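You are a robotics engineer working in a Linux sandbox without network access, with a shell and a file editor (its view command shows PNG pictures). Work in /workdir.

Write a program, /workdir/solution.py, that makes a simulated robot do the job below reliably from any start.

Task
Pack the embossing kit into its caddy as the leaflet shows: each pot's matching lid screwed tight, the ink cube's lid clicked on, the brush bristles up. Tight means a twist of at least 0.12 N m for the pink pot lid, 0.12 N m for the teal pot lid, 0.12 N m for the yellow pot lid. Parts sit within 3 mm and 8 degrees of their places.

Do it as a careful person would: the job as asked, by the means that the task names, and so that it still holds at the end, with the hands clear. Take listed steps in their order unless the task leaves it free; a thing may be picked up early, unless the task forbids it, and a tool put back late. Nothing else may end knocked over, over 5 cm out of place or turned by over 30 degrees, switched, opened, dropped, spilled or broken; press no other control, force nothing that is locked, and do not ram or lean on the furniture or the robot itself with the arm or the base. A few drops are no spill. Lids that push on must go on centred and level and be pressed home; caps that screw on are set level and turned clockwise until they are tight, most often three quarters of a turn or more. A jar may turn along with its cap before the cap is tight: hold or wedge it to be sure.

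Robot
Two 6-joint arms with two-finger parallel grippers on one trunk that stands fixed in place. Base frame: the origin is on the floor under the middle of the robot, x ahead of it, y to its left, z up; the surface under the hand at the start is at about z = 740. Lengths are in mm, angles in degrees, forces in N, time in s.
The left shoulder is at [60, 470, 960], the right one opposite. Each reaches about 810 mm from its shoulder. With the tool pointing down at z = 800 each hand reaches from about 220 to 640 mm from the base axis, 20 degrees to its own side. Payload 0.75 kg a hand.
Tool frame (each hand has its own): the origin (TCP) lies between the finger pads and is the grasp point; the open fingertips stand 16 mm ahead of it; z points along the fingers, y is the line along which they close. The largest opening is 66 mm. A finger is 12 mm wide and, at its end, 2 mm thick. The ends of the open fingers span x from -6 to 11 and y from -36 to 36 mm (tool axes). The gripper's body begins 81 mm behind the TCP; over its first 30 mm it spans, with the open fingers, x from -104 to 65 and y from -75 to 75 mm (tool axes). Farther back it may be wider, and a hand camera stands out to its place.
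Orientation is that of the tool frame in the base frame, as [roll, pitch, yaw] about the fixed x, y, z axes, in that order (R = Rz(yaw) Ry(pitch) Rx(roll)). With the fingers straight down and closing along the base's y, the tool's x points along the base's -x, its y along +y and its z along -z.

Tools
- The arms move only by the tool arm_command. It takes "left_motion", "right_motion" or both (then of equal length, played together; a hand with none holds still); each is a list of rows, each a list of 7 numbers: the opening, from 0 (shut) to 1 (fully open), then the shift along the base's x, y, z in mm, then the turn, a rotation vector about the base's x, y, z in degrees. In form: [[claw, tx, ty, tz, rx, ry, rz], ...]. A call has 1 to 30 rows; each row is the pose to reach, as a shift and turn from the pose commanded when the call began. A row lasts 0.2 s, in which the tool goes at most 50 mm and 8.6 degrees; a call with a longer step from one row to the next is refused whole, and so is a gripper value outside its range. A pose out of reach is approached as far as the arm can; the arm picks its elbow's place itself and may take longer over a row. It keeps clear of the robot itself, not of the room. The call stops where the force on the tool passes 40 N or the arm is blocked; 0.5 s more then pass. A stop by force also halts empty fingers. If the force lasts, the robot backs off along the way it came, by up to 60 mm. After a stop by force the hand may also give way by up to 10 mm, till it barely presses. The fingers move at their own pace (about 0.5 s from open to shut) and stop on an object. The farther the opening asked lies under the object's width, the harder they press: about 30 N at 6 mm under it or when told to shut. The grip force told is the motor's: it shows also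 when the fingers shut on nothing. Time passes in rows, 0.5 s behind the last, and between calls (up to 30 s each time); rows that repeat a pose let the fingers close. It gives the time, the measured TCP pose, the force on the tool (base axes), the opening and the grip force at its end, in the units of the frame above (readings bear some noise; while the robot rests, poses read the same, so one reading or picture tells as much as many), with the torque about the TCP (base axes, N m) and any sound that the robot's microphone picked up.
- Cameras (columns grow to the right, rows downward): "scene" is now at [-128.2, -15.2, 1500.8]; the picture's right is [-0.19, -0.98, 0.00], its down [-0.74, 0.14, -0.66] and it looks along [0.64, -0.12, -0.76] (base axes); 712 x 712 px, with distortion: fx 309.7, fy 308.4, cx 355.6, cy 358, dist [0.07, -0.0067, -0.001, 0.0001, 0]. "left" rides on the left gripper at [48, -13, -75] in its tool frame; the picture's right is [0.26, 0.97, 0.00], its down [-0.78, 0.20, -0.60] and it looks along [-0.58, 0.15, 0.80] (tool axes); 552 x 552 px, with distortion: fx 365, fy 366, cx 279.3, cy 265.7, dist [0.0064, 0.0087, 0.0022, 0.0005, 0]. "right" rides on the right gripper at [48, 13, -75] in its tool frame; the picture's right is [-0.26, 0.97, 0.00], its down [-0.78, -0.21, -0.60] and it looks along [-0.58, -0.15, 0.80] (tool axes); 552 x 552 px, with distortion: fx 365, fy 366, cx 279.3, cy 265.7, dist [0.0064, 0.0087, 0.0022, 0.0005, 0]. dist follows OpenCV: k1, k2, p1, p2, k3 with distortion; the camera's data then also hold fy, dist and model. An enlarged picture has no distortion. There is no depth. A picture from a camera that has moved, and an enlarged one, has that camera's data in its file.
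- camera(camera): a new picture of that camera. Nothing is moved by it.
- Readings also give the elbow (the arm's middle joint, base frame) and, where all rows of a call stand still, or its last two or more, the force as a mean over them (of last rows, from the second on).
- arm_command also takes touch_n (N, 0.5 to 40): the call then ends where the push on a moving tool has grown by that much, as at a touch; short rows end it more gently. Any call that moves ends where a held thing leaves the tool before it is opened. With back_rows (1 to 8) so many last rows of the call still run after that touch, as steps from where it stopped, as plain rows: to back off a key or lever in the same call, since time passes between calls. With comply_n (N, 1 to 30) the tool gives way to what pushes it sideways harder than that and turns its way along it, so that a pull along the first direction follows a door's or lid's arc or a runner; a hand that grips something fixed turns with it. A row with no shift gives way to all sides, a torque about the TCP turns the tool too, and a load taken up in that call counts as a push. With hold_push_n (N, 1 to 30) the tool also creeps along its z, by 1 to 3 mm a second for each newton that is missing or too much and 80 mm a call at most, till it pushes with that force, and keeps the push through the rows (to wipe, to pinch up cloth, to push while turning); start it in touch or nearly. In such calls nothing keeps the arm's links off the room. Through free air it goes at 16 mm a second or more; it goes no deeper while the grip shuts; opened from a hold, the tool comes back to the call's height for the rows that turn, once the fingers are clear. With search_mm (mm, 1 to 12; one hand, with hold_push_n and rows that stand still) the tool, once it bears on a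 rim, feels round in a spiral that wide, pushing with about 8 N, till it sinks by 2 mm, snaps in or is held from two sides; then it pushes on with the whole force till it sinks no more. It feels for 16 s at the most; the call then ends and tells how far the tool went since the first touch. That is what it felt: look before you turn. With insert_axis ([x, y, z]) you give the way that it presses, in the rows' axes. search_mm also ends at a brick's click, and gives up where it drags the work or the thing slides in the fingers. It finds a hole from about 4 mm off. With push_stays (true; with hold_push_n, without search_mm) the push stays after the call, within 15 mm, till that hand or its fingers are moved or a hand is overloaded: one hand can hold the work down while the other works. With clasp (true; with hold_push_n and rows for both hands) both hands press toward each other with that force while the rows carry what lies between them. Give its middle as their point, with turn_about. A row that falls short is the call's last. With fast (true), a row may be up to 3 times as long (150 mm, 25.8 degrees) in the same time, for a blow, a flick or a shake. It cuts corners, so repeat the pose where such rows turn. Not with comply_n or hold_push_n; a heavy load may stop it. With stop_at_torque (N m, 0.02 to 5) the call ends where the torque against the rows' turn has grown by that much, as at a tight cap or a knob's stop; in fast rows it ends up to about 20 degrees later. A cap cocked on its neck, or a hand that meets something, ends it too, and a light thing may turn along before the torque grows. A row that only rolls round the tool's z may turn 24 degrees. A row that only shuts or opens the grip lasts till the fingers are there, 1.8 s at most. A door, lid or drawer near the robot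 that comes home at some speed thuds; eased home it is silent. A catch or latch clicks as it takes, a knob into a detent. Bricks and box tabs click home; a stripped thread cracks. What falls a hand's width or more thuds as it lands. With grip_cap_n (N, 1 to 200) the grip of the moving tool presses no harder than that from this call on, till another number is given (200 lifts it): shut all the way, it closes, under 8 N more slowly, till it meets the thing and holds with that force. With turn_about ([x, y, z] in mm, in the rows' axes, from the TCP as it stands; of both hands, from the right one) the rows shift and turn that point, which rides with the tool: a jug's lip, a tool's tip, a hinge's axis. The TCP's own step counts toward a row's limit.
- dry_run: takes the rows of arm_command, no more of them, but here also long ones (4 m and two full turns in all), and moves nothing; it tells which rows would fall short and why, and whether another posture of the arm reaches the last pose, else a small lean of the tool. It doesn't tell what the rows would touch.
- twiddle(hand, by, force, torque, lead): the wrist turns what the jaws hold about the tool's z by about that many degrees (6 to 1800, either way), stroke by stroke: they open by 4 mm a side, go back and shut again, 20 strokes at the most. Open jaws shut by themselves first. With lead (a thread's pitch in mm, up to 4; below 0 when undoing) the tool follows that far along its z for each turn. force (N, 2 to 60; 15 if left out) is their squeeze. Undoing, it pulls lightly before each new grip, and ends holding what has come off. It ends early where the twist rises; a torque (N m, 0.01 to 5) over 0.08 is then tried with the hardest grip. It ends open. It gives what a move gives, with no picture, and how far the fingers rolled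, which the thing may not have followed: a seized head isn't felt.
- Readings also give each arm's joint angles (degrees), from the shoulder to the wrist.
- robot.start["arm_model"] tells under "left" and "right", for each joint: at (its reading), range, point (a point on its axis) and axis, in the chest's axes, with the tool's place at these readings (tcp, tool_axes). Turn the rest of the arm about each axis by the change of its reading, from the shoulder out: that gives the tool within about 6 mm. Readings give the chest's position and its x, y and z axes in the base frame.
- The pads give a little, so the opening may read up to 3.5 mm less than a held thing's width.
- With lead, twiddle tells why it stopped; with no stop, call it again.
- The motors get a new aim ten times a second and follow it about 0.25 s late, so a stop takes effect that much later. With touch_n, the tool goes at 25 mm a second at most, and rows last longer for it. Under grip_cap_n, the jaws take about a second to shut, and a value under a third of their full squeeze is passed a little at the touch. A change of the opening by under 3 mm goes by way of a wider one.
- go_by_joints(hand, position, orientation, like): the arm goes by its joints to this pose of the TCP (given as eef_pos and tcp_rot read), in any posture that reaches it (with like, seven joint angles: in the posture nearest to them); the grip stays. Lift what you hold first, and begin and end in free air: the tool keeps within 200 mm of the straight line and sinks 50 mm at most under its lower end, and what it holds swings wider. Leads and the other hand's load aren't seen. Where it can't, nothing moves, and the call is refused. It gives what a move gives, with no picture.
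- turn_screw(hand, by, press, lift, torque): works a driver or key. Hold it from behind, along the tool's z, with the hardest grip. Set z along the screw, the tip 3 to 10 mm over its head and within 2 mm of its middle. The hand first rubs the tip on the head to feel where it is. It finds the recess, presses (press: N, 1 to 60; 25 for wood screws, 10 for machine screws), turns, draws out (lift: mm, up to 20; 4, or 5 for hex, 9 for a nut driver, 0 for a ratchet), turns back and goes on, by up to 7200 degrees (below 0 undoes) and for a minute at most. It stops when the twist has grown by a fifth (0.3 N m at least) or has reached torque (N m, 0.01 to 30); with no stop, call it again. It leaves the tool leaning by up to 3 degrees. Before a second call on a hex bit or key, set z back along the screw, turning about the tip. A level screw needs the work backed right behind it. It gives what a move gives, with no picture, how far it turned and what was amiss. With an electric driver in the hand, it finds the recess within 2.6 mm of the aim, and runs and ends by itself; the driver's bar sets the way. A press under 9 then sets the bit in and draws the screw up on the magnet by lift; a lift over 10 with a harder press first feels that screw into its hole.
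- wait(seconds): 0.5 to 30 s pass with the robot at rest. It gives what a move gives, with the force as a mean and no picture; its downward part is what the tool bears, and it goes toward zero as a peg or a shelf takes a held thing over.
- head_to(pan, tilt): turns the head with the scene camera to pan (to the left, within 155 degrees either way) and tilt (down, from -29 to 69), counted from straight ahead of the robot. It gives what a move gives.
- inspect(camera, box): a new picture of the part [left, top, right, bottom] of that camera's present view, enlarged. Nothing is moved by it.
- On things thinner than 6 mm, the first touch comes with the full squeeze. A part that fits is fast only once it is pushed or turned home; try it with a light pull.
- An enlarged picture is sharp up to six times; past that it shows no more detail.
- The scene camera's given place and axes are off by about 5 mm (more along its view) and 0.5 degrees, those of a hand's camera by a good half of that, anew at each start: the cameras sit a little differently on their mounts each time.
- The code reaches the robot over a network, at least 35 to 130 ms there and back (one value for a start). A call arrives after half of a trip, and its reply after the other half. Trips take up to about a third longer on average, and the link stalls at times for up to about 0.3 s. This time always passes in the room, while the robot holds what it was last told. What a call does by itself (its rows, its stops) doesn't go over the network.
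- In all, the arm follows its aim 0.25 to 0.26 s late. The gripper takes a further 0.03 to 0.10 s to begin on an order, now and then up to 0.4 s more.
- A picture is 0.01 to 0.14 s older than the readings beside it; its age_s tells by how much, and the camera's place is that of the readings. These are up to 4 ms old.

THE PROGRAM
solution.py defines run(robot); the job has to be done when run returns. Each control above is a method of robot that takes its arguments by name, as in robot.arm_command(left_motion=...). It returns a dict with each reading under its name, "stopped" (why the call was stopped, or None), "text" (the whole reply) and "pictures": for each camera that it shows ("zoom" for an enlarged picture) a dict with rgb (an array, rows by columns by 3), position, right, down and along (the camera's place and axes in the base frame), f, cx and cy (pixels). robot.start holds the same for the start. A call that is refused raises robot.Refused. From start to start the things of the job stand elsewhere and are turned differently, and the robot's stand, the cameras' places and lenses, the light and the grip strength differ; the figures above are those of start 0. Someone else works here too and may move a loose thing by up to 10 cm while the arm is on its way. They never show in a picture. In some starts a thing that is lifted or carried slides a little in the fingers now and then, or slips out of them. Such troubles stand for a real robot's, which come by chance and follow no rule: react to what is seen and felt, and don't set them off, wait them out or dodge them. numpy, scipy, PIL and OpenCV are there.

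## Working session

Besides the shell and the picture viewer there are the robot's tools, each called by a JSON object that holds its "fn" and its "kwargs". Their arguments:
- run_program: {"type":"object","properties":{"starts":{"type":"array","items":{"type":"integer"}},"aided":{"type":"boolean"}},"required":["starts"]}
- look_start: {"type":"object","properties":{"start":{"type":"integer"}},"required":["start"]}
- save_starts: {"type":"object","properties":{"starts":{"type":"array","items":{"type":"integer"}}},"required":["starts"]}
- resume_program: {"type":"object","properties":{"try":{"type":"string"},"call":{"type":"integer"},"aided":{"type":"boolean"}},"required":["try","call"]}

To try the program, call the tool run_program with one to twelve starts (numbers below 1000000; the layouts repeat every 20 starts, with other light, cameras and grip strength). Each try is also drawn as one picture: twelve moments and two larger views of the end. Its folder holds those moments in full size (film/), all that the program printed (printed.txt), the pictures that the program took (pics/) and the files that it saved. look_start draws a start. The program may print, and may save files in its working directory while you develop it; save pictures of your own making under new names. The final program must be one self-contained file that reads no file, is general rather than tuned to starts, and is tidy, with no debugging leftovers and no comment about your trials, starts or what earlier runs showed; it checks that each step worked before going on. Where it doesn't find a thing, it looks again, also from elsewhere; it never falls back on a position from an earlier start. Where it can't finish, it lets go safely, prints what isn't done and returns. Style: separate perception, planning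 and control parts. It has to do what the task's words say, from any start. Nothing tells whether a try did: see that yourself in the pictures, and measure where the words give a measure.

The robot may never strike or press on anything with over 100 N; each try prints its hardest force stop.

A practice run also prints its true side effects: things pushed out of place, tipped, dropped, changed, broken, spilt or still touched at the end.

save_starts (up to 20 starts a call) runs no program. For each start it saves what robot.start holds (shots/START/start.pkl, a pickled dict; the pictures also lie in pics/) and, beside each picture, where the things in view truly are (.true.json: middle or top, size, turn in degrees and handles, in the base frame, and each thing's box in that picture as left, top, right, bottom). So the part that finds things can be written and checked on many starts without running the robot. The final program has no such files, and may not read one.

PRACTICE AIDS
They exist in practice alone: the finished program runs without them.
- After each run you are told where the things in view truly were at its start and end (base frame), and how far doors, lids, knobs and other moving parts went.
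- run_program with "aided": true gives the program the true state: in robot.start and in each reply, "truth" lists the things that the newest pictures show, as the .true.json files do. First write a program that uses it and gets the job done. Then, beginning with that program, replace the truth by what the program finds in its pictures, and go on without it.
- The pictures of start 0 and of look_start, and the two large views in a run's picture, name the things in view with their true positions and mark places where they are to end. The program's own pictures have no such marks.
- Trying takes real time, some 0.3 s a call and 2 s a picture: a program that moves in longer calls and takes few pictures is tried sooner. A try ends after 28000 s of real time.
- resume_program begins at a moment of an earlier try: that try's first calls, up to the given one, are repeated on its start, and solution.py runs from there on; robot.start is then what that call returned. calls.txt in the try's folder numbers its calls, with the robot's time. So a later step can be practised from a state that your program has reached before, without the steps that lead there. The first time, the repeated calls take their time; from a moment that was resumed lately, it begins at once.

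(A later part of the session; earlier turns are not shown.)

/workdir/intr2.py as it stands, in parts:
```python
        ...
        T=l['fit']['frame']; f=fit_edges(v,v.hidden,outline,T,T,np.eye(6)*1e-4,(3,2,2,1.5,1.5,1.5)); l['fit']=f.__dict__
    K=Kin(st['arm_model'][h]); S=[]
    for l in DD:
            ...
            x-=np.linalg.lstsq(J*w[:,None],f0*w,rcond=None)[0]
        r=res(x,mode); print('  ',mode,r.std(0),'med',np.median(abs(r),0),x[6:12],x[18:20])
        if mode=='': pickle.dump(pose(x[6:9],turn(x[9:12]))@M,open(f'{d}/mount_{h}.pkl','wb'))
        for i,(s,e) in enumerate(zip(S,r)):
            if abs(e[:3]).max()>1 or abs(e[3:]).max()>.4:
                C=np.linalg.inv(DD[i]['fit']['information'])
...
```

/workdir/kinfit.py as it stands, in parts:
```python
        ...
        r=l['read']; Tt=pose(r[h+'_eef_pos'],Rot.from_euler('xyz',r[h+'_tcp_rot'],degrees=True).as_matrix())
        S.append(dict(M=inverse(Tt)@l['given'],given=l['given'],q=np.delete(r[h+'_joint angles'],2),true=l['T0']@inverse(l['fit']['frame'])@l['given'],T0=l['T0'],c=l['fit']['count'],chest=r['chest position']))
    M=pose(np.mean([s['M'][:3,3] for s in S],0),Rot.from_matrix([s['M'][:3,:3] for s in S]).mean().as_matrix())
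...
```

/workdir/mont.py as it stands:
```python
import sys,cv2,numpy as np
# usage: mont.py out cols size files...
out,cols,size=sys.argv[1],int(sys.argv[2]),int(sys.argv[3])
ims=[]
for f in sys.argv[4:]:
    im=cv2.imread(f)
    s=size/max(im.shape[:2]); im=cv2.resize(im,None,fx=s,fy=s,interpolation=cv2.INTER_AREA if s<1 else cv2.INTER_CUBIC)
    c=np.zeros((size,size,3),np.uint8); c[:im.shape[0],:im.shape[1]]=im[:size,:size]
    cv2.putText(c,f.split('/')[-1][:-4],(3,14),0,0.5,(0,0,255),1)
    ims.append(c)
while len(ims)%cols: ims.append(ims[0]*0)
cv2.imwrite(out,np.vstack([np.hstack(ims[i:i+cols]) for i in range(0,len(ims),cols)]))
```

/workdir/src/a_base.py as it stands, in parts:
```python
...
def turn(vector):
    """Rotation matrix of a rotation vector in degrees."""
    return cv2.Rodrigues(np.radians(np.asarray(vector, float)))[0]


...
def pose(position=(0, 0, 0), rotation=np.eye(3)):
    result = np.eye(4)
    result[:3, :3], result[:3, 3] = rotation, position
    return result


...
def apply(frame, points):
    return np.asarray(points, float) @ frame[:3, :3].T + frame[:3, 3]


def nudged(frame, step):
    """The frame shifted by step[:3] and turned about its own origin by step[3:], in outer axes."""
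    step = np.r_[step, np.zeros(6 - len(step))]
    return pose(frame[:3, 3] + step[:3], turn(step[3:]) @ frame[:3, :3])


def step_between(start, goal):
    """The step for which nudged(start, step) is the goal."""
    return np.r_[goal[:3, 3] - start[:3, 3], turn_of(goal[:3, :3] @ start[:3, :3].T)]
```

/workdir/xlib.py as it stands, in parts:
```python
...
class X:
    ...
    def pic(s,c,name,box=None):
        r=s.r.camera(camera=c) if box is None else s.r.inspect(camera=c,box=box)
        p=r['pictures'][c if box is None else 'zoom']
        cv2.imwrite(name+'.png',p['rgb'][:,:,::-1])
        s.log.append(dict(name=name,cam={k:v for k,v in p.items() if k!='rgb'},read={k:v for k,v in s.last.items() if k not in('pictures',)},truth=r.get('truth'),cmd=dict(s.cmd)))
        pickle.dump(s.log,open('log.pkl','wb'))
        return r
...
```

```bash
cd /workdir; cat runs/006_start4/log.txt | tr -s ' '
```

```text
tiny [-1.65 -0.99 -3.7 ] e [1.65 0.98 3.7 ] eq [ 0.18 -0.35 -0.09 -0.21 -0.26 0.31]
tiny [-1.71 -0.91 -4.1 ] e [1.73 0.9 4.1 ] eq [ 0.17 -0.43 -0. -0.21 -0.36 0.3 ]
tiny [-1.58 -1.07 -4.4 ] e [1.6 1.05 4.4 ] eq [ 0.19 -0.48 0.02 -0.21 -0.34 0.32]
tiny [-1.65 -0.99 -4.6 ] e [1.67 0.96 4.6 ] eq [ 0.14 -0.47 -0.04 -0.11 -0.29 0.26]
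tiny [-1.65 -0.99 -4.9 ] e [1.68 0.95 4.9 ] eq [ 0.14 -0.57 0.09 -0.11 -0.42 0.36]
rep [-2.74 -1.25 -7.7 ] e [2.77 1.21 7.7 ] eq [ 0.17 -0.95 0.23 -0.12 -0.78 0.28]
rep [-4.7 0.62 -7.1 ] e [ 4.73 -0.66 7.1 ] eq [-0.03 -0.34 -0.77 -0.12 -0.29 0.08]
rep [-4.78 0.56 -7.9 ] e [ 4.81 -0.6 7.9 ] eq [-0.03 -0.35 -0.9 -0.12 -0.15 0.19]
rep [-4.29 0.45 -7.6 ] e [ 4.32 -0.48 7.6 ] eq [-0.02 -0.46 -0.64 -0.12 -0.3 0.2 ]
rep [-4.61 -0.73 -7.5 ] e [4.64 0.69 7.5 ] eq [ 0.11 -0.37 -0.78 -0.12 -0.24 0.23]
slow [-4. -1.14 -7.2 ] e [4.04 1.1 7.2 ] eq [ 0.15 -0.51 -0.47 -0.12 -0.42 0.27]
slow [-3.71 -1.02 -6.4 ] e [3.74 0.99 6.4 ] eq [ 0.14 -0.37 -0.57 -0.12 -0.26 0.26]
slow [-3.98 -1.64 -6.4 ] e [4.01 1.6 6.4 ] eq [ 0.21 -0.39 -0.53 -0.12 -0.37 0.32]
slow [-3.95 -2.14 -7.5 ] e [3.98 2.1 7.5 ] eq [ 0.26 -0.53 -0.49 -0.12 -0.38 0.38]
rad [-3.36 -1.91 -7.9 ] e [3.89 1.87 7.9 ] eq [ 0.23 -0.48 -0.65 -0.12 -0.16 0.35]
rad [-1.72 -1.84 -7.4 ] e [2.75 1.8 7.4 ] eq [ 0.23 -0.57 -0.39 -0.11 -0.14 0.44]
rad [-1.71 -1.7 -7.9 ] e [3.24 1.66 7.9 ] eq [ 0.21 -0.47 -0.68 -0.11 0.05 0.33]
rad [-1.2 -1.53 -7.4 ] e [3.23 1.49 7.4 ] eq [ 0.19 -0.36 -0.78 -0.11 0.14 0.31]
rad [-0.69 -1.36 -8.1 ] e [3.22 1.32 8.1 ] eq [ 0.18 -0.39 -0.86 -0.11 0.25 0.29]
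rad [ 0.25 -1.23 -7.9 ] e [2.78 1.19 7.9 ] eq [ 0.16 -0.49 -0.63 -0.11 0.12 0.28]
rad [ 0.39 -1.24 -7.8 ] e [3.14 1.2 7.8 ] eq [ 0.16 -0.39 -0.79 -0.11 0.19 0.28]
rad [ 1.68 -1.07 -7.6 ] e [2.35 1.03 7.6 ] eq [ 0.15 -0.59 -0.39 -0.11 -0.02 0.26]
rad [ 1.76 -1.01 -7.5 ] e [2.77 0.97 7.5 ] eq [ 0.14 -0.47 -0.58 -0.11 0.06 0.25]
rad [ 2.33 -0.91 -8.3 ] e [2.7 0.88 8.3 ] eq [ 0.13 -0.52 -0.64 -0.11 0.17 0.24]
rad [ 2.55 -0.86 -8.2 ] e [2.98 0.82 8.2 ] eq [ 0.12 -0.44 -0.77 -0.11 0.22 0.24]
rad [ 3.28 -0.64 -7.7 ] e [2.75 0.6 7.7 ] eq [ 0.1 -0.48 -0.6 -0.11 0.09 0.22]
rad [ 4.07 -0.5 -7.4 ] e [2.46 0.46 7.4 ] eq [ 0.09 -0.46 -0.59 -0.11 0.15 0.2 ]
rad [ 4.15 -0.43 -7.7 ] e [2.88 0.4 7.7 ] eq [ 0.08 -0.45 -0.67 -0.11 0.12 0.19]
rad [ 4.29 -0.45 -7.6 ] e [3.24 0.41 7.6 ] eq [ 0.08 -0.25 -1.02 -0.11 0.36 0.29]
rad [ 4.37 -0.38 -7.6 ] e [3.66 0.34 7.6 ] eq [ 0.07 -0.13 -1.23 -0.11 0.46 0.28]
rad [ 5.23 -0.32 -8. ] e [3.31 0.28 8. ] eq [ 0.06 -0.33 -0.93 -0.12 0.27 0.18]
rad [ 6.67 -0.02 -8.1 ] e [ 2.36 -0.02 8.1 ] eq [ 0.04 -0.6 -0.46 -0.12 0.06 0.15]
rad [ 6.75 0.05 -8.1 ] e [ 2.78 -0.09 8.1 ] eq [ 0.03 -0.48 -0.68 -0.11 0.16 0.24]
rad [ 7.87 -0.05 -7.9 ] e [2.16 0.01 7.9 ] eq [ 0.04 -0.65 -0.33 -0.12 -0.02 0.15]
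rad [ 8.03 0.08 -7.9 ] e [ 2.5 -0.12 7.9 ] eq [ 0.03 -0.55 -0.51 -0.12 0.06 0.14]
rad [ 8.1 0.14 -7.8 ] e [ 2.93 -0.18 7.8 ] eq [ 0.02 -0.42 -0.73 -0.11 0.15 0.23]
rad [ 8.68 0.23 -7.6 ] e [ 2.85 -0.27 7.6 ] eq [ 0.01 -0.43 -0.66 -0.12 0.1 0.12]
rad [ 8.76 0.3 -7.6 ] e [ 3.28 -0.34 7.6 ] eq [ 0. -0.31 -0.89 -0.12 0.2 0.11]
rad [ 8.9 0.29 -7.5 ] e [ 3.63 -0.32 7.5 ] eq [ 0. -0.2 -1.07 -0.11 0.28 0.21]
rad [10.33 0.44 -8.3 ] e [ 2.7 -0.48 8.3 ] eq [-0.01 -0.5 -0.68 -0.11 0.18 0.2 ]
rad [10.47 0.43 -8.2 ] e [ 3.06 -0.47 8.2 ] eq [-0.01 -0.39 -0.87 -0.11 0.25 0.2 ]
rad [10.55 0.5 -8.2 ] e [ 3.48 -0.54 8.2 ] eq [-0.02 -0.26 -1.1 -0.11 0.36 0.19]
rad [11.41 0.56 -7.9 ] e [ 3.13 -0.6 7.9 ] eq [-0.03 -0.35 -0.87 -0.11 0.22 0.18]
rad [12.11 0.5 -7.7 ] e [ 2.92 -0.54 7.7 ] eq [-0.02 -0.4 -0.74 -0.11 0.14 0.19]
tan [12.25 0.49 -7.7 ] e [ 2.78 -0.03 7.7 ] eq [ 0.03 -0.44 -0.66 -0.11 0.11 0.24]
tan [12.34 0.69 -8.2 ] e [2.69 0.27 8.2 ] eq [ 0.06 -0.48 -0.68 -0.11 0.17 0.27]
tan [12.42 0.76 -8.2 ] e [2.62 0.7 8.2 ] eq [ 0.11 -0.5 -0.65 -0.11 0.15 0.32]
tan [12.45 1.18 -8.2 ] e [2.58 0.78 8.2 ] eq [ 0.08 -0.51 -0.62 -0.02 0.14 0.18]
tan [12.35 1.62 -8.4 ] e [2.68 0.84 8.4 ] eq [ 0.09 -0.49 -0.71 -0.02 0.2 0.19]
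tan [12.34 2.26 -8.5 ] e [2.7 0.7 8.5] eq [ 0.07 -0.49 -0.73 -0.02 0.22 0.18]
tan [12.24 2.83 -8.6 ] e [2.79 0.63 8.6 ] eq [ 0.07 -0.46 -0.79 -0.02 0.26 0.17]
tan [12.32 2.9 -8.7 ] e [2.71 1.06 8.7 ] eq [ 0.11 -0.59 -0.58 -0.02 0.07 0.21]
tan [12.29 3.4 -8.8 ] e [2.74 1.07 8.8 ] eq [ 0.11 -0.59 -0.61 -0.02 0.09 0.21]
tan [12.37 4.24 -8.8 ] e [2.67 0.72 8.8 ] eq [ 0.08 -0.61 -0.56 -0.03 0.07 0.18]
tan [12.42 4.81 -8.8 ] e [2.62 0.66 8.8 ] eq [ 0.07 -0.62 -0.53 -0.03 0.06 0.17]
tan [12.41 5.59 -8.7 ] e [2.62 0.38 8.7 ] eq [ 0.04 -0.62 -0.52 -0.03 0.04 0.14]
tan [12.39 6.09 -8.7 ] e [2.65 0.38 8.7 ] eq [ 0.04 -0.61 -0.53 -0.03 0.05 0.14]
tan [12.42 6.51 -9.1 ] e [2.61 0.45 9.1 ] eq [ 0.05 -0.64 -0.57 -0.03 0.1 0.15]
tan [12.54 6.99 -9.1 ] e [2.5 0.47 9.1 ] eq [ 0.05 -0.67 -0.5 -0.03 0.07 0.15]
tan [12.47 7.07 -9.2 ] e [2.56 0.89 9.2 ] eq [ 0.09 -0.65 -0.56 -0.03 0.11 0.2 ]
```

```bash
cd /workdir
cat > src/b_kin.py <<'E'


# ---------------------------------------------------------------- kinematics

FLANGE = np.array([[0.0, 0, 1], [0, 1, 0], [-1, 0, 0]])     # tool axes when the arm points straight ahead
TURNING_JOINTS = [0, 1, 3, 4, 5, 6]


class Chain:
    """An arm with a spherical wrist. Angles count the same way round for both arms."""

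    def __init__(self, model, chest):
        points = np.array(model["point"]) + chest
        self.shoulder = points[1]
        upper = points[3] - points[1]
        self.upper = np.linalg.norm(upper)
        self.fore = np.linalg.norm(points[5] - points[3])
        self.hand = np.linalg.norm(np.array(model["tcp"]) + chest - points[5])
        outward = np.cross(model["axis"][1], Z)
        self.crook = np.degrees(np.arctan2(upper @ outward, upper[2])) - model["at"][1]
        self.limits = np.array(model["range"])[TURNING_JOINTS]

    def links(self, q):
        """The joints' axes, a point on each, and the tool's pose."""
        rotation, axes = np.eye(3), []
        for axis, angle in zip((Z, Y, Y, X, Y, X), q - np.array([0, 0, 90, 0, 0, 0])):
            axes.append(rotation @ axis)
            rotation = rotation @ turn(axis * angle)
        elbow = self.shoulder + turn(axes[1] * (q[1] + self.crook)) @ Z * self.upper
        wrist = elbow + axes[3] * self.fore
        points = [self.shoulder, self.shoulder, elbow, wrist, wrist, wrist]
        return np.array(axes), np.array(points), pose(wrist + axes[5] * self.hand, rotation @ FLANGE)

    def forward(self, q):
        return self.links(q)[2]

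    def stretch(self, frame):
        """The distance from shoulder to wrist for a tool pose."""
        return np.linalg.norm(frame[:3, 3] - frame[:3, 2] * self.hand - self.shoulder)

    def solve(self, frame):
        """Joint angles for a tool pose, with the elbow up and the wrist bent down."""
        x, y, z = frame[:3, 3] - frame[:3, 2] * self.hand - self.shoulder
        span = np.clip(self.stretch(frame), 50, self.upper + self.fore - 0.2)
        at_shoulder = np.arccos((self.upper ** 2 + span ** 2 - self.fore ** 2) / (2 * self.upper * span))
        at_wrist = np.arccos((self.fore ** 2 + span ** 2 - self.upper ** 2) / (2 * self.fore * span))
        rise = np.arctan2(z, np.hypot(x, y))
        waist, lift, pitch = np.degrees([np.arctan2(y, x), np.pi / 2 - rise - at_shoulder, at_wrist - rise])
        lift -= self.crook
        rest = (turn(Z * waist) @ turn(Y * pitch)).T @ frame[:3, :3] @ FLANGE.T
        wrist = [np.arctan2(rest[1, 0], -rest[2, 0]), np.arccos(np.clip(rest[0, 0], -1, 1)),
                 np.arctan2(rest[0, 1], rest[0, 2])]
        return np.r_[waist, lift, pitch - lift + 90, np.degrees(wrist)]
E
cat > xarm.py <<'E'


import pickle
np.set_printoptions(precision=2,suppress=True,linewidth=200)
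LOG=open('log.txt','w'); PICS=[]
def log(*a): print(*a,file=LOG,flush=True)
def tool(heading,tilt=0): return turn(Z*heading)@turn(-Y*tilt)@np.diag([-1.,1,-1])
class Arm:
    def __init__(self, robot, side, offsets, model):
        self.robot, self.side = robot, side
        self.chain = Chain(model['arm_model'][side], np.array([0,0,960.]))
        self.offsets = np.array(offsets)*([-1,1,1,-1,1,-1] if side=='left' else 1)
        self.reply = robot.start
        self.opening = 1.0 if self.read('gripper_force')<3 else 0.0
        self.aim = self.chain.forward(self.q + self.lag(self.q, np.ones(6)))
    def read(self, name): return np.array(self.reply[f"{self.side}_{name}"])
    @property
    def q(self): return self.chain.solve(pose(self.read("eef_pos"), Rotation.from_euler("xyz", self.read("tcp_rot"), degrees=True).as_matrix()))
    @property
    def frame(self): return self.chain.forward(self.q + self.offsets)
    def lag(self, q, way):
        reach = np.linalg.norm((self.chain.links(q)[1][3] - self.chain.shoulder)[:2])
        return np.where(way > 0, [0.1, -0.45, -0.1, 0.08, 0.05, 0.1], [-0.1, -0.0044 * reach, -0.65, -0.08, -0.05, -0.1])
    def send(self, aims, **options):
        for first in range(0, len(aims), 30):
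            part = aims[first:first + 30]
            rows = [[float(self.opening), *map(float, step_between(self.aim, aim))] for aim in part]
            self.reply = self.robot.arm_command(**{f"{self.side}_motion": rows}, **options)
            self.aim = part[-1]
            extra=[l for l in self.reply['text'].split('\n') if not l.startswith(('clock','left_','right_','chest','head','left joints','right joints')) ]
            if extra or self.reply['stopped']: log('   >>',self.reply['stopped'],extra)
            if self.reply["stopped"] or 'hold_push_n' in options:
                self.aim = self.chain.forward(self.q + self.lag(self.q, np.ones(6)))
                if self.reply["stopped"]: return False
        return True
    def follow(self, path, rest=1, **options):
        q = self.q; lag = self.chain.solve(self.aim) - q; aims = [self.aim]; anchor=q.copy()
        for target in path:
            target = target - self.offsets
            way = target - anchor; moving = np.abs(way) > 0.05; edge_ = self.lag(target, way)
            lag = np.where(moving & ((np.abs(target - q) > 1.5) | ((edge_ - lag) * way > 0)), edge_, lag)
            anchor = np.where(moving, target, anchor)
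            aim = self.chain.forward(target + lag); step = step_between(aims[-1], aim)
            n = int(np.ceil(max(np.linalg.norm(step[:3]) / 48, np.linalg.norm(step[3:]) / 8, 1e-6)))
            aims += [nudged(aims[-1], step * (i + 1) / n) for i in range(n)]
        return self.send(aims[1:] + aims[-1:] * rest, **options)
    def travel(self, goal, rest=2):
        a, b = self.q + self.offsets, self.chain.solve(goal)
        n = int(np.max(np.abs(b - a) / [3.5, 4, 6, 6, 6, 6])) + 1
        return self.follow([a + (b - a) * (i + 1) / n for i in range(n)], rest)
    def slide(self, goal, pace=15, rest=1, **options):
        start = self.frame; step = step_between(start, goal)
        n = int(max(np.linalg.norm(step[:3]) / pace, np.linalg.norm(step[3:]) / 5)) + 1
        return self.follow([self.chain.solve(nudged(start, step * (i + 1) / n)) for i in range(n)], rest, **options)
    def settle(self, goal, tol=.5, ztol=2, point=(0,0,20)):
        for i in range(8):
            e = apply(goal,point)-apply(self.frame,point)
            if np.linalg.norm(e[:2]) < tol and abs(e[2]) < ztol: break
            if abs(e[2])>ztol: self.slide(goal,5)
            else: self.send([nudged(self.aim,e*[.8,.8,0])]*2)
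        log('  settle',i,e,step_between(self.frame,goal)[3:])
    def grip(self, opening, force=None, rows=4):
        self.opening = opening
        self.send([self.aim] * rows, **({'grip_cap_n': force} if force else {}))
    def show(self,t,*names):
        log(t,'clk',self.reply['clock'],self.frame[:3,3],'F',self.read('ft_force'),self.read('moment'),'gap',self.read('finger_gap'),self.read('gripper_force'))
    def pic(self,name,*names,cam=None,box=None):
        cam=cam or self.side
        r=self.robot.camera(camera=cam) if box is None else self.robot.inspect(camera=cam,box=box)
        p=list(r['pictures'].values())[0]; cv2.imwrite(name+'.png',p['rgb'][:,:,::-1])
        PICS.append(dict(name=name,side=cam,cam={k:v for k,v in p.items() if k!='rgb'},tool=self.frame,gap=self.read('finger_gap'),truth=r.get('truth'))); pickle.dump(PICS,open('pics.pkl','wb'))
        for t in r.get('truth',[]):
            if t['name'] in names: log('    ',name,t['name'],t['centre'],t['yaw'],t['tilt'],t['foot_top_z'],{k:v for k,v in t.items() if k not in('name','centre','yaw','tilt','foot_top_z','size','box')} or '')
        return r
def zoombox(pic,p,half=25):
    c=np.array([pic['right'],pic['down'],pic['along']])@(np.array(p)-pic['position']); u=c[:2]/c[2]*pic['f']+[pic['cx'],pic['cy']]
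    return [int(u[0]-half),int(u[1]-half),int(u[0]+half),int(u[1]+half)]
def at(point,R,grip=(2,0,11)): return pose(np.array(point,float)-R@np.array(grip,float),R)
def up(T,h): return nudged(T,[0,0,h])
def az(arm,p): return np.degrees(np.arctan2(p[1]-arm.chain.shoulder[1],p[0]-arm.chain.shoulder[0]))
E
python3 - <<'E'
import pickle
st=pickle.load(open('/workdir/runs/004_start13/start.pkl','rb'))
sc={k:(v.tolist() if hasattr(v,'tolist') else v) for k,v in st['pictures']['scene'].items() if k!='rgb'}
open('/workdir/x13.py','w').write('MODEL='+repr({'arm_model':st['arm_model']})+'\nSC='+repr(sc)+'\n')
print(st['chest position'])
E
sed -i 's/x\[6:12\],x\[18:20\])/x[:6],x[6:12],x[12:18])/; s/if abs(e\[:3\]).max()>1 or/if 0 and/' intr2.py; python3 intr2.py | tail -2
```

```text
[0.0, -0.0, 959.9]
    [0.62 0.79 1.23 0.23 0.2  0.1 ] med [0.23 0.24 0.14 0.09 0.07 0.05] [ 0.93 -0.04 -0.09 -1.17 -1.79 -2.52] [-1.07 -1.13  0.7  -0.05  0.38  0.04] [ 1.99 -1.35 -1.08  0.09  0.06 -0.66]
    [0.43 0.35 0.46 0.2  0.15 0.06] med [0.28 0.18 0.26 0.16 0.12 0.04] [-0.71  0.29  0.    2.66 -1.44  4.84] [-0.61  0.35 -1.74  0.02  0.36  0.07] [ 2.42  2.34 -2.65 -0.27  0.07  0.3 ]
```

```bash
cd /workdir; cat >> x13.py <<'E'
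WL=np.array([2,-1.35,-1.08]); WR=np.array([2.4,2.3,-2.65])
CAD=pose([392,-27,749],turn([0,0,63]))
def arms(robot): return Arm(robot,'left',[0.93,-0.04,-0.09,-1.17,-1.79,-2.52],MODEL),Arm(robot,'right',[-0.71,0.29,0,2.66,-1.44,4.84],MODEL)
E
cat src/a_base.py src/b_kin.py xarm.py x13.py > solution.py; cat >> solution.py <<'E'
def run(robot):
    L,R=arms(robot); P='yellow powder pot'; C='kit caddy'; D='yellow pot lid'
    log(L.q,L.read('joint angles'),R.q,R.read('joint angles'))
    R.travel(pose([280,-350,950],tool(20)))
    p=np.array([556,323,749+30])+WL; G=at(p,tool(az(L,p)))
    L.travel(up(G,110)); L.pic('a0',P)
    L.slide(up(G,40)); L.settle(up(G,40)); L.pic('a1',P)
    L.slide(G,8); L.settle(G); L.pic('a2',P)
    L.grip(0,20,6); L.show('grip'); L.pic('a3',P)
    L.slide(up(G,90)); L.show('lift'); L.pic('a4',P)
    w=apply(CAD,[70,31,7.5+30])+WL; G=at(w,tool(az(L,w)))
    L.travel(up(G,90)); L.pic('a5',P)
    L.slide(up(G,21)); L.settle(up(G,21),point=(0,0,40)); L.pic('a6',P); log(apply(CAD,[70,31,0]))
    L.pic('a7',cam='scene',box=zoombox(SC,w,35))
    L.slide(up(G,-4),3); L.show('in'); log(G[:3,3]); L.pic('a8',P,C)
    L.grip(.9); L.slide(up(G,70)); L.pic('a9',P,C)
    L.travel(pose([280,400,950],tool(-20)))
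    p=np.array([322,-259,749+6])+WR; G=at(p,tool(az(R,p)),(0,0,11))
    R.travel(up(G,100)); R.pic('b0',D)
    R.slide(up(G,25)); R.settle(up(G,25)); R.pic('b1',D)
    R.slide(G,5); R.settle(G,ztol=1); R.pic('b2',D)
    R.grip(0,30,6); R.show('grip'); R.pic('b3',D); R.pic('b3z',cam='scene',box=zoombox(SC,p,25))
    R.slide(up(G,120)); R.show('lift'); R.pic('b4',D)
E
```

```text
(no output)
```

{"fn": "run_program", "kwargs": {"starts": [13], "aided": true}}

```text
start 13: the program ran to its end; ended at 70 s after 61 calls; force stops 0; side effects: kit lid yellow is still touched; picture: runs/007_start13/film.png
truly, at the start (base frame, mm): kit caddy middle [392.0, -27.0, 760.0], turned 63.0 degrees; pink powder pot middle [340.0, 238.0, 773.0], turned 127.0 degrees; teal powder pot middle [540.0, 236.0, 773.0], turned -179.0 degrees; yellow powder pot middle [556.0, 323.0, 773.0], turned 79.0 degrees; mini ink cube middle [329.0, 176.0, 763.0], turned 87.0 degrees; dusting brush middle [455.0, -347.0, 803.0], turned 90.0 degrees; pink pot lid middle [540.0, -58.0, 755.0], turned 98.0 degrees; teal pot lid middle [599.0, -298.0, 753.0], turned 22.0 degrees; yellow pot lid middle [322.0, -259.0, 755.0], turned 35.0 degrees; ink cube lid middle [450.0, -261.0, 755.0], turned -169.0 degrees; embossing kit project board middle [438.0, -32.0, 744.0], turned -90.0 degrees; brush stand middle [455.0, -347.0, 760.0], turned -90.0 degrees
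truly, at the end (base frame, mm): kit caddy middle [392.0, -27.0, 760.0], turned 63.0 degrees; pink powder pot middle [340.0, 238.0, 773.0], turned 127.0 degrees; teal powder pot middle [540.0, 236.0, 773.0], turned -179.0 degrees; yellow powder pot middle [502.0, 324.0, 769.0], turned 89.0 degrees; mini ink cube middle [329.0, 176.0, 763.0], turned 87.0 degrees; dusting brush middle [455.0, -346.0, 803.0], turned 90.0 degrees; pink pot lid middle [540.0, -58.0, 755.0], turned 98.0 degrees; teal pot lid middle [599.0, -298.0, 753.0], turned 22.0 degrees; yellow pot lid middle [321.0, -258.0, 876.0], turned 35.0 degrees; ink cube lid middle [450.0, -260.0, 755.0], turned -169.0 degrees; brush stand middle [455.0, -346.0, 760.0], turned -90.0 degrees; embossing kit project board middle [438.0, -32.0, 744.0], turned -90.0 degrees; shirt basket middle [650.0, -525.0, 765.0], turned -180.0 degrees; teal t-shirt middle [659.0, -528.0, 776.0], its own corners (two of the hem, then the upper outer ends) [[655.0, -449.0, 745.0], [663.0, -521.0, 745.0], [561.0, -577.0, 745.0], [736.0, -473.0, 745.0]], the middle of its top edge [636.0, -612.0, 749.0], 20% lying open
```

```bash
cd /workdir/runs/007_start13; cat log.txt | tr -s ' '; tail -1 calls.txt; python3 ../../mont.py ../../v/a.png 4 400 a1.png a3.png a5.png a6.png a7.png a8.png a9.png b0.png b1.png b3.png b3z.png b4.png
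```

```text
[-52.11 17.88 76.69 0.05 86.15 -52.11] [52.1 17.9 0. 76.7 0. 86.2 52. ] [52.66 20.87 75.46 0.03 84.45 52.65] [52.7 20.8 0. 75.5 0. 84.5 52.6]
 a0 yellow powder pot [556.0, 323.0, 773.0] 79.0 0 [749.0, 797.0] 
 settle 4 [ 0.32 0.19 -1.85] [ 0.05 0.16 -0.02]
 a1 yellow powder pot [556.0, 323.0, 773.0] 79.0 0 [749.0, 797.0] 
 settle 7 [-1.09 0.4 -3.9 ] [-0.43 0.08 -0.32]
 a2 yellow powder pot [556.0, 323.0, 773.0] 79.0 0 [749.0, 797.0] 
grip clk 24.3 [560.11 323.85 790.95] F [ 8.2 -1.7 4.5] [ 0.17 0.25 -0.04] gap 38.4 19.7
 a3 yellow powder pot [557.0, 326.0, 773.0] 79.0 1 [748.0, 798.0] 
 >> stopped in row 7 (left hand): the held thing left the tool; the commanded pose is now the measured one ['stopped in row 7 (left hand): the held thing left the tool; the commanded pose is now the measured one']
lift clk 26.9 [558.94 317.58 880.95] F [ 6.7 -1.5 1.8] [ 0.11 0.3 -0.03] gap 0.0 15.4
 a4 yellow powder pot [502.0, 324.0, 769.0] 89.0 90 [747.0, 791.0] 
 a5 yellow powder pot [502.0, 324.0, 769.0] 89.0 90 [747.0, 791.0] 
 settle 2 [ 0.01 -0.35 1.96] [-0.17 -0. 0.03]
 a6 yellow powder pot [502.0, 324.0, 769.0] 89.0 90 [747.0, 791.0] 
[396.16 49.44 749. ]
in clk 36.7 [398.71 44.29 797.74] F [ 2.6 -3.2 2.5] [0.19 0.26 0.02] gap 0.0 15.7
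[399.41 46.53 796.42]
 a8 kit caddy [392.0, -27.0, 760.0] 63.0 0 [749.0, 771.0] 
 a8 yellow powder pot [502.0, 324.0, 769.0] 89.0 90 [747.0, 791.0] 
 a9 kit caddy [392.0, -27.0, 760.0] 63.0 0 [749.0, 771.0] 
 a9 yellow powder pot [502.0, 324.0, 769.0] 89.0 90 [747.0, 791.0] 
 b0 yellow pot lid [322.0, -259.0, 755.0] 35.0 0 [749.0, 761.0] 
 settle 6 [-0.2 0.07 -0.37] [ 0.23 -0.19 0.28]
 b1 yellow pot lid [322.0, -259.0, 755.0] 35.0 0 [749.0, 761.0] 
 settle 7 [-0.33 0.49 0.25] [-0.13 -0.12 0.02]
 b2 yellow pot lid [322.0, -259.0, 755.0] 35.0 0 [749.0, 761.0] 
grip clk 67.0 [ 324.52 -257.64 762.98] F [-2.3 -6.2 7.2] [-0.03 -0.37 0.06] gap 41.6 20.0
 b3 yellow pot lid [322.0, -260.0, 756.0] 35.0 0 [749.0, 762.0] 
lift clk 69.8 [ 323.93 -255.63 883.74] F [-0.7 -1.8 -9.5] [ 0.18 -0.27 0.05] gap 41.5 19.8
 b4 yellow pot lid [321.0, -258.0, 876.0] 35.0 0 [870.0, 883.0] 
61 69.8 s camera
```

View /workdir/v/a.png

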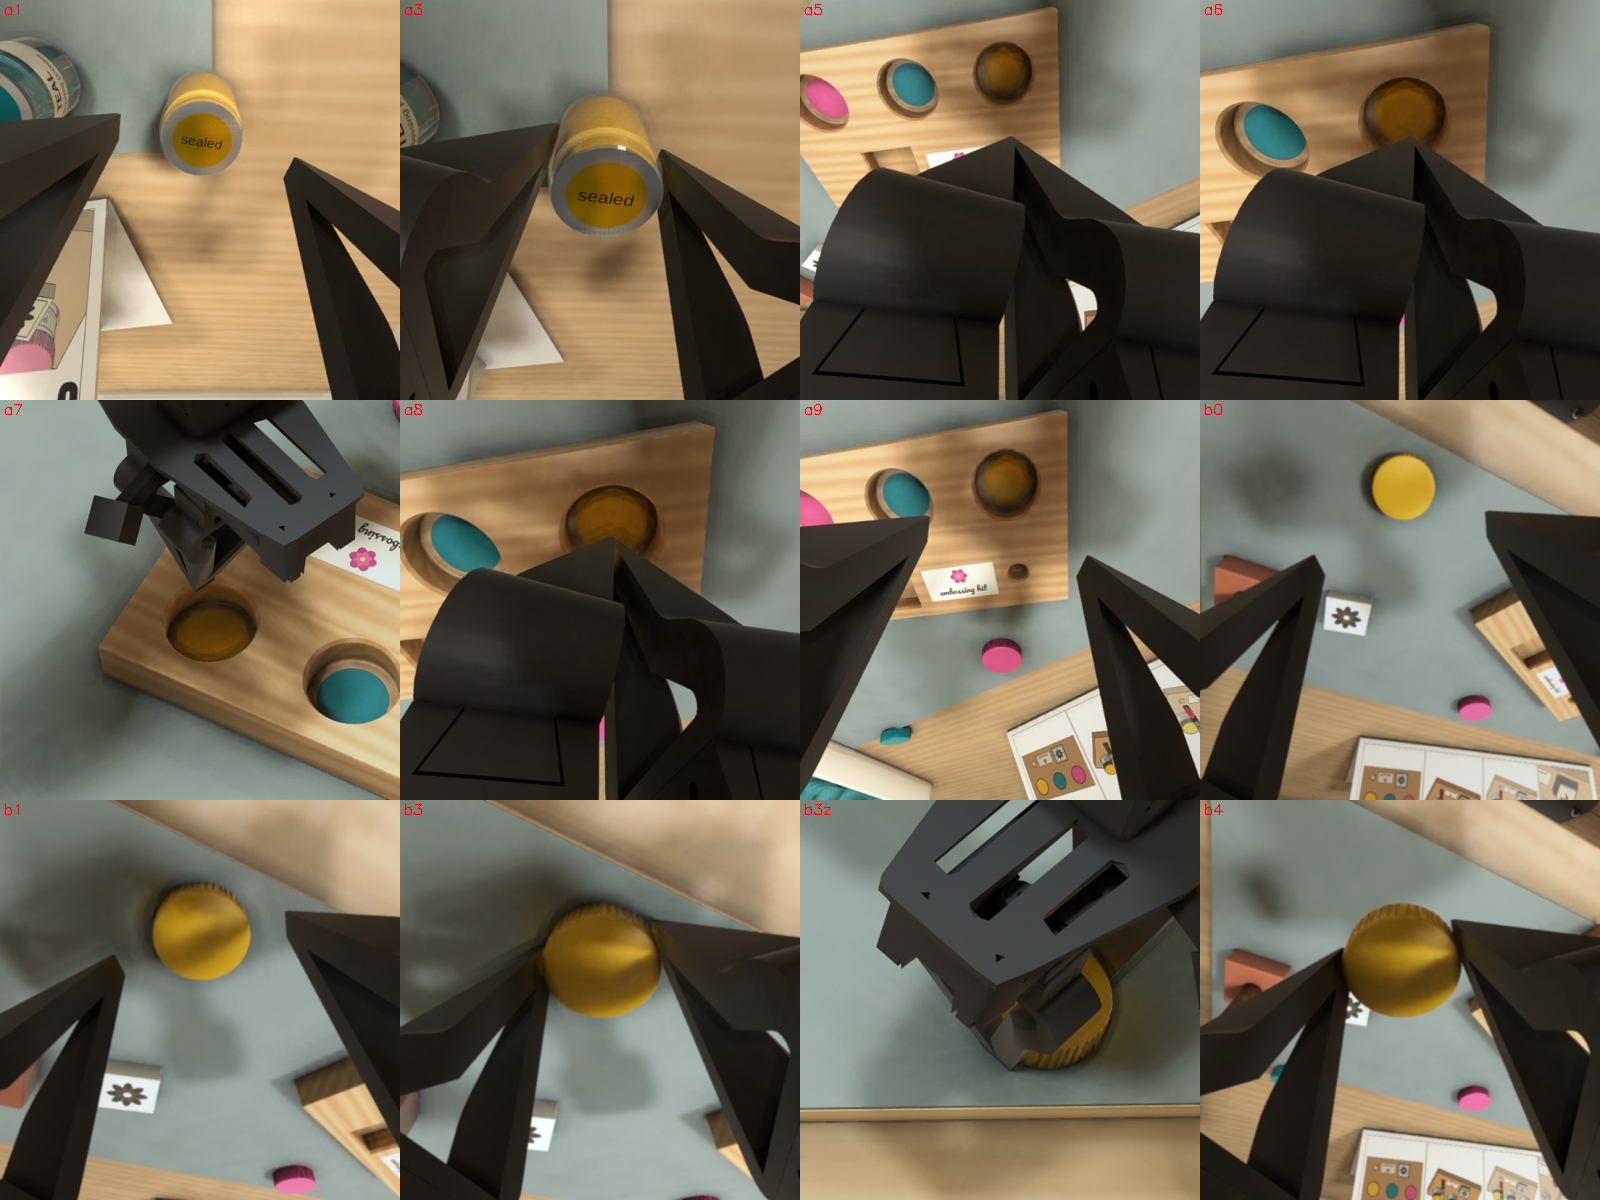

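```bash
cd /workdir; cat src/a_base.py src/b_kin.py xarm.py x13.py > solution.py; cat >> solution.py <<'E'
def run(robot):
    L,R=arms(robot); C='kit caddy'
    R.travel(pose([280,-350,950],tool(20)))
    for n,xy,wx,tilt in(('yellow',[556,323],70,0),('teal',[540,236],0,10),('pink',[340,238],-70,20)):
        P=n+' powder pot'; a=n[0]
        p=np.array([*xy,749+25])+WL; G=at(p,tool(az(L,p),tilt),(2.5,0,8))
        L.travel(up(G,110)); L.pic(a+'0',P)
        L.slide(up(G,45)); L.settle(up(G,45),1,4); L.pic(a+'1',P)
        L.slide(G,8); L.settle(G,1,3); 
        L.grip(0,200,6); L.show('grip'); L.pic(a+'3',P)
        if not L.slide(up(G,70),6): L.pic(a+'4',P); L.grip(1); continue
        L.show('lift'); L.pic(a+'4',P)
        w=apply(CAD,[wx,31,7.5+25])+WL; G=at(w,tool(az(L,w),tilt),(2.5,0,8))
        L.travel(up(G,60)); L.pic(a+'5',P)
        L.slide(up(G,21)); L.settle(up(G,21),point=(0,0,33)); L.pic(a+'6',P); log(apply(CAD,[wx,31,0]))
        L.pic(a+'7',cam='scene',box=zoombox(SC,w,35))
        L.slide(up(G,-4),3); L.show('in'); log(G[:3,3]); L.pic(a+'8',P,C)
        L.grip(1); L.slide(up(G,70)); L.pic(a+'9',P,C)
    L.travel(pose([280,400,950],tool(-20)))
E
```

```text
(no output)
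```

{"fn": "run_program", "kwargs": {"starts": [13], "aided": true}}

```text
start 13: the program ran to its end; ended at 115 s after 97 calls; force stops 0; side effects: none; picture: runs/008_start13/film.png
truly, at the start (base frame, mm): kit caddy middle [392.0, -27.0, 760.0], turned 63.0 degrees; pink powder pot middle [340.0, 238.0, 773.0], turned 127.0 degrees; teal powder pot middle [540.0, 236.0, 773.0], turned -179.0 degrees; yellow powder pot middle [556.0, 323.0, 773.0], turned 79.0 degrees; mini ink cube middle [329.0, 176.0, 763.0], turned 87.0 degrees; dusting brush middle [455.0, -347.0, 803.0], turned 90.0 degrees; pink pot lid middle [540.0, -58.0, 755.0], turned 98.0 degrees; teal pot lid middle [599.0, -298.0, 753.0], turned 22.0 degrees; yellow pot lid middle [322.0, -259.0, 755.0], turned 35.0 degrees; ink cube lid middle [450.0, -261.0, 755.0], turned -169.0 degrees; embossing kit project board middle [438.0, -32.0, 744.0], turned -90.0 degrees; brush stand middle [455.0, -347.0, 760.0], turned -90.0 degrees
truly, at the end (base frame, mm): kit caddy middle [399.0, -26.0, 760.0], turned 64.0 degrees; pink powder pot middle [339.0, -75.0, 780.0], turned 107.0 degrees; teal powder pot middle [371.0, -13.0, 780.0], turned 151.0 degrees; yellow powder pot middle [396.0, 55.0, 786.0], turned 42.0 degrees; mini ink cube middle [329.0, 176.0, 763.0], turned 87.0 degrees; dusting brush middle [455.0, -347.0, 803.0], turned 90.0 degrees; pink pot lid middle [540.0, -58.0, 755.0], turned 98.0 degrees; teal pot lid middle [599.0, -298.0, 753.0], turned 22.0 degrees; yellow pot lid middle [322.0, -259.0, 755.0], turned 35.0 degrees; ink cube lid middle [450.0, -261.0, 755.0], turned -169.0 degrees; brush stand middle [455.0, -347.0, 760.0], turned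 -90.0 degrees; embossing kit project board middle [439.0, -32.0, 744.0], turned -90.0 degrees
```

```bash
cd /workdir/runs/008_start13; cat log.txt | tr -s ' ' | sed 's/powder pot//' | cut -c1-150; tail -1 calls.txt
```

```text
 y0 yellow  [556.0, 323.0, 773.0] 79.0 0 [749.0, 797.0] 
 settle 2 [-0.48 -0.8 1.43] [ 0.1 0.36 -0.2 ]
 y1 yellow  [556.0, 323.0, 773.0] 79.0 0 [749.0, 797.0] 
 settle 2 [0.13 0.24 1.1 ] [ 0.79 0.08 -0.32]
grip clk 16.2 [560.14 321.18 779.62] F [ 1.7 -0.9 6.2] [-0.07 0.22 0.02] gap 38.5 20.5
 y3 yellow  [557.0, 324.0, 773.0] 79.0 0 [749.0, 797.0] 
lift clk 19.5 [559.74 322.37 850.28] F [-1.7 0.2 -7.9] [-0.15 -0.26 0.04] gap 38.5 20.1
 y4 yellow  [556.0, 326.0, 844.0] 79.0 1 [820.0, 868.0] 
 y5 yellow  [397.0, 46.0, 846.0] 44.0 0 [822.0, 870.0] 
 settle 7 [-0.64 1.77 -0.72] [0.28 0.25 0.06]
 y6 yellow  [398.0, 46.0, 802.0] 44.0 1 [777.0, 826.0] 
[396.16 49.44 749. ]
in clk 34.4 [400.62 44.77 800.69] F [-14.4 16.1 13.4] [-0.23 -0.08 -0.07] gap 38.5 19.7
[399.72 46.14 788.42]
 y8 kit caddy [392.0, -27.0, 760.0] 63.0 0 [749.0, 771.0] 
 y8 yellow  [399.0, 45.0, 795.0] 44.0 1 [770.0, 819.0] 
 y9 kit caddy [392.0, -27.0, 760.0] 63.0 0 [749.0, 771.0] 
 y9 yellow  [391.0, 54.0, 786.0] 41.0 28 [755.0, 817.0] 
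 t0 teal  [540.0, 236.0, 773.0] -179.0 0 [749.0, 797.0] 
 settle 2 [-0.37 -0.54 1.32] [-0.16 0.16 0.2 ]
 t1 teal  [540.0, 236.0, 773.0] -179.0 0 [749.0, 797.0] 
 settle 7 [ 0.46 0.35 -2.34] [ 0.53 -0.05 0.49]
grip clk 55.7 [543.26 234.5 784.31] F [-4.3 1.4 3.2] [ 0.08 0.14 -0.03] gap 38.4 19.8
 t3 teal  [541.0, 237.0, 773.0] -178.0 0 [749.0, 797.0] 
lift clk 59.0 [543.14 235.98 850.16] F [ 0.7 1.4 -7.6] [-0.15 -0.22 -0.02] gap 38.4 19.3
 t4 teal  [540.0, 239.0, 839.0] -178.0 1 [815.0, 863.0] 
 t5 teal  [370.0, -14.0, 843.0] 151.0 1 [818.0, 868.0] 
 settle 2 [ 0.2 0.01 -0.12] [ 0.28 -0.09 0.13]
 t6 teal  [366.0, -15.0, 799.0] 150.0 1 [774.0, 823.0] 
[364.38 -12.93 749. ]
in clk 68.3 [366.67 -14. 791.24] F [-3. 2.6 7.1] [0.27 0.28 0.01] gap 38.4 20.5
[366.95 -15.18 788.73]
 t8 kit caddy [393.0, -28.0, 760.0] 63.0 0 [749.0, 771.0] 
 t8 teal  [366.0, -14.0, 780.0] 150.0 1 [756.0, 804.0] 
 t9 kit caddy [393.0, -28.0, 760.0] 63.0 0 [749.0, 771.0] 
 t9 teal  [366.0, -14.0, 780.0] 150.0 0 [756.0, 804.0] 
 p0 pink  [340.0, 238.0, 773.0] 127.0 0 [749.0, 797.0] 
 settle 4 [ 0.05 -0.6 0.67] [ 0.25 -0.35 0.25]
 p1 pink  [340.0, 238.0, 773.0] 127.0 0 [749.0, 797.0] 
 settle 3 [ 0.71 -0.15 2.26] [ 0.18 -0.43 0.51]
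grip clk 88.0 [342.22 237.04 779.26] F [-5.4 4. 3.4] [-0.1 -0.09 0.06] gap 38.7 20.1
 p3 pink  [340.0, 236.0, 773.0] 127.0 0 [749.0, 797.0] 
lift clk 91.5 [340.85 236.37 851.85] F [-0.3 1.4 -8.3] [-0.2 -0.17 0.03] gap 38.7 19.6
 p4 pink  [339.0, 236.0, 846.0] 127.0 0 [822.0, 870.0] 
 p5 pink  [333.0, -78.0, 846.0] 107.0 1 [822.0, 870.0] 
 settle 7 [ 1.76 1.85 -1.92] [ 0.34 -0.24 0.78]
 p6 pink  [335.0, -77.0, 803.0] 106.0 0 [779.0, 828.0] 
[332.6 -75.3 749. ]
in clk 107.1 [334.62 -75.7 789.89] F [-5.7 12.7 4.6] [-0.02 0.01 0.01] gap 38.5 19.2
[334.43 -76.3 788.79]
 p8 kit caddy [394.0, -29.0, 760.0] 63.0 0 [749.0, 771.0] 
 p8 pink  [335.0, -77.0, 782.0] 107.0 0 [758.0, 806.0] 
 p9 kit caddy [399.0, -26.0, 760.0] 64.0 0 [749.0, 771.0] 
 p9 pink  [339.0, -75.0, 780.0] 107.0 0 [756.0, 804.0] 
97 114.9 s arm_command
```

```bash
cd /workdir
cat src/a_base.py src/b_kin.py xarm.py x13.py > solution.py; cat >> solution.py <<'E'
def sync(A):
    T=A.aim; A.reply=A.robot.go_by_joints(hand=A.side,position=T[:3,3].tolist(),orientation=Rotation.from_matrix(T[:3,:3]).as_euler('xyz',degrees=True).tolist())
def run(robot):
    L,R=arms(robot); C='kit caddy'; D='pink pot lid'; P='pink powder pot'
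    sync(R)
    p=np.array([540,-58,749+6])+WR; G=at(p,tool(az(R,p),20),(2,0,11))
    R.travel(up(G,100)); R.pic('b0',D)
    R.slide(up(G,25)); R.settle(up(G,25),1,4); R.pic('b1',D)
    R.slide(G,5); R.settle(G,1,1.5)
    R.grip(0,200,6); R.show('grip'); R.pic('b3',D)
    R.slide(up(G,100),8); R.show('lift'); r=R.pic('b4',D)
    w=np.array([339,-75,804+6])+WR; G=at(w,tool(az(R,w),20),(2,0,11))
    R.travel(up(G,50)); R.pic('b5',D,P)
    R.slide(up(G,8)); r=R.pic('b6',D,P)
    c={t['name']:np.array(t['centre']) for t in r['truth']}
    G=nudged(R.frame,c[P]+[0,0,30]-c[D]); R.settle(up(G,5)); R.pic('b7',D,P)
    R.slide(up(G,-12),2); R.show('on'); log(G[:3,3]); R.pic('b8',D,P); R.pic('b8z',cam='scene',box=zoombox(SC,w,25))
    R.grip(.8); R.pic('b9',D,P); R.slide(up(G,50),8); r=R.pic('c0',D,P,C); R.pic('c0z',cam='scene',box=zoombox(SC,w,25))
E
```

```text
(no output)
```

{"fn": "resume_program", "kwargs": {"try": "008_start13", "call": 97, "aided": true}}

```text
start 13: the program ran to its end; ended at 150 s after 32 calls; force stops 0; side effects: none; picture: runs/009_start13/film.png
truly, at the start (base frame, mm): kit caddy middle [392.0, -27.0, 760.0], turned 63.0 degrees; pink powder pot middle [340.0, 238.0, 773.0], turned 127.0 degrees; teal powder pot middle [540.0, 236.0, 773.0], turned -179.0 degrees; yellow powder pot middle [556.0, 323.0, 773.0], turned 79.0 degrees; mini ink cube middle [329.0, 176.0, 763.0], turned 87.0 degrees; dusting brush middle [455.0, -347.0, 803.0], turned 90.0 degrees; pink pot lid middle [540.0, -58.0, 755.0], turned 98.0 degrees; teal pot lid middle [599.0, -298.0, 753.0], turned 22.0 degrees; yellow pot lid middle [322.0, -259.0, 755.0], turned 35.0 degrees; ink cube lid middle [450.0, -261.0, 755.0], turned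 -169.0 degrees; embossing kit project board middle [438.0, -32.0, 744.0], turned -90.0 degrees; brush stand middle [455.0, -347.0, 760.0], turned -90.0 degrees
truly, at the end (base frame, mm): kit caddy middle [399.0, -26.0, 760.0], turned 64.0 degrees; pink powder pot middle [340.0, -75.0, 780.0], turned 108.0 degrees; teal powder pot middle [371.0, -13.0, 780.0], turned 151.0 degrees; yellow powder pot middle [397.0, 55.0, 786.0], turned 42.0 degrees; mini ink cube middle [329.0, 176.0, 763.0], turned 87.0 degrees; dusting brush middle [455.0, -347.0, 803.0], turned 90.0 degrees; pink pot lid middle [340.0, -75.0, 805.0], turned 111.0 degrees; yellow pot lid middle [322.0, -259.0, 755.0], turned 35.0 degrees; ink cube lid middle [450.0, -261.0, 755.0], turned -169.0 degrees; embossing kit project board middle [439.0, -32.0, 744.0], turned -90.0 degrees; brush stand middle [455.0, -347.0, 760.0], turned -90.0 degrees; embossing kit leaflet middle [757.0, 59.0, 873.0], turned -80.0 degrees
```

```bash
cd /workdir/runs/009*; pwd; cat log.txt | tr -s ' ' | sed 's/powder pot//' | cut -c1-250; tail -1 calls.txt;  python3 ../../mont.py ../../v/a.png 4 400 b1.png b3.png b5.png b7.png b8.png b8z.png c0.png c0z.png
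```

```text
/workdir/runs/009_start13
 b0 pink pot lid [540.0, -58.0, 755.0] 98.0 0 [749.0, 761.0] 
 settle 0 [ 0.61 -0.08 -1.6 ] [ 0.16 -0.01 -0.08]
 b1 pink pot lid [540.0, -58.0, 755.0] 98.0 0 [749.0, 761.0] 
 settle 2 [ 0.6 0.61 -0.19] [ 0.27 -0.17 -0.2 ]
grip clk 128.1 [540.06 -55.86 763.33] F [-17.2 -13.9 4.8] [ 0.15 -0.32 0.02] gap 42.0 19.9
 b3 pink pot lid [540.0, -57.0, 755.0] 98.0 0 [749.0, 761.0] 
lift clk 131.6 [540.6 -59.22 856.11] F [-2.4 -2.7 -7.3] [ 0.31 -0.25 0.03] gap 42.0 20.0
 b4 pink pot lid [540.0, -61.0, 848.0] 97.0 0 [842.0, 855.0] 
 b5 pink  [339.0, -75.0, 780.0] 107.0 0 [756.0, 804.0] 
 b5 pink pot lid [340.0, -74.0, 855.0] 111.0 0 [849.0, 861.0] 
 b6 pink  [339.0, -75.0, 780.0] 107.0 0 [756.0, 804.0] 
 b6 pink pot lid [339.0, -73.0, 820.0] 111.0 1 [814.0, 827.0] 
 settle 7 [0.4 0.24 1.34] [ 0.23 -0.2 -0. ]
 b7 pink  [339.0, -75.0, 780.0] 107.0 0 [756.0, 804.0] 
 b7 pink pot lid [339.0, -76.0, 814.0] 111.0 0 [808.0, 821.0] 
on clk 145.3 [342.14 -72.26 814.75] F [2. 2.1 9.4] [-0.28 0.25 -0.03] gap 41.9 20.0
[339.93 -74.52 820. ]
 b8 pink  [341.0, -74.0, 781.0] 108.0 3 [755.0, 806.0] 
 b8 pink pot lid [341.0, -73.0, 805.0] 111.0 3 [797.0, 813.0] 
 b9 pink  [340.0, -75.0, 780.0] 108.0 0 [756.0, 804.0] 
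 b9 pink pot lid [340.0, -75.0, 805.0] 111.0 0 [798.0, 811.0] 
 c0 kit caddy [399.0, -26.0, 760.0] 64.0 0 [749.0, 771.0] 
 c0 pink  [340.0, -75.0, 780.0] 108.0 0 [756.0, 804.0] 
 c0 pink pot lid [340.0, -75.0, 805.0] 111.0 0 [798.0, 811.0] 
129 149.5 s inspect
```

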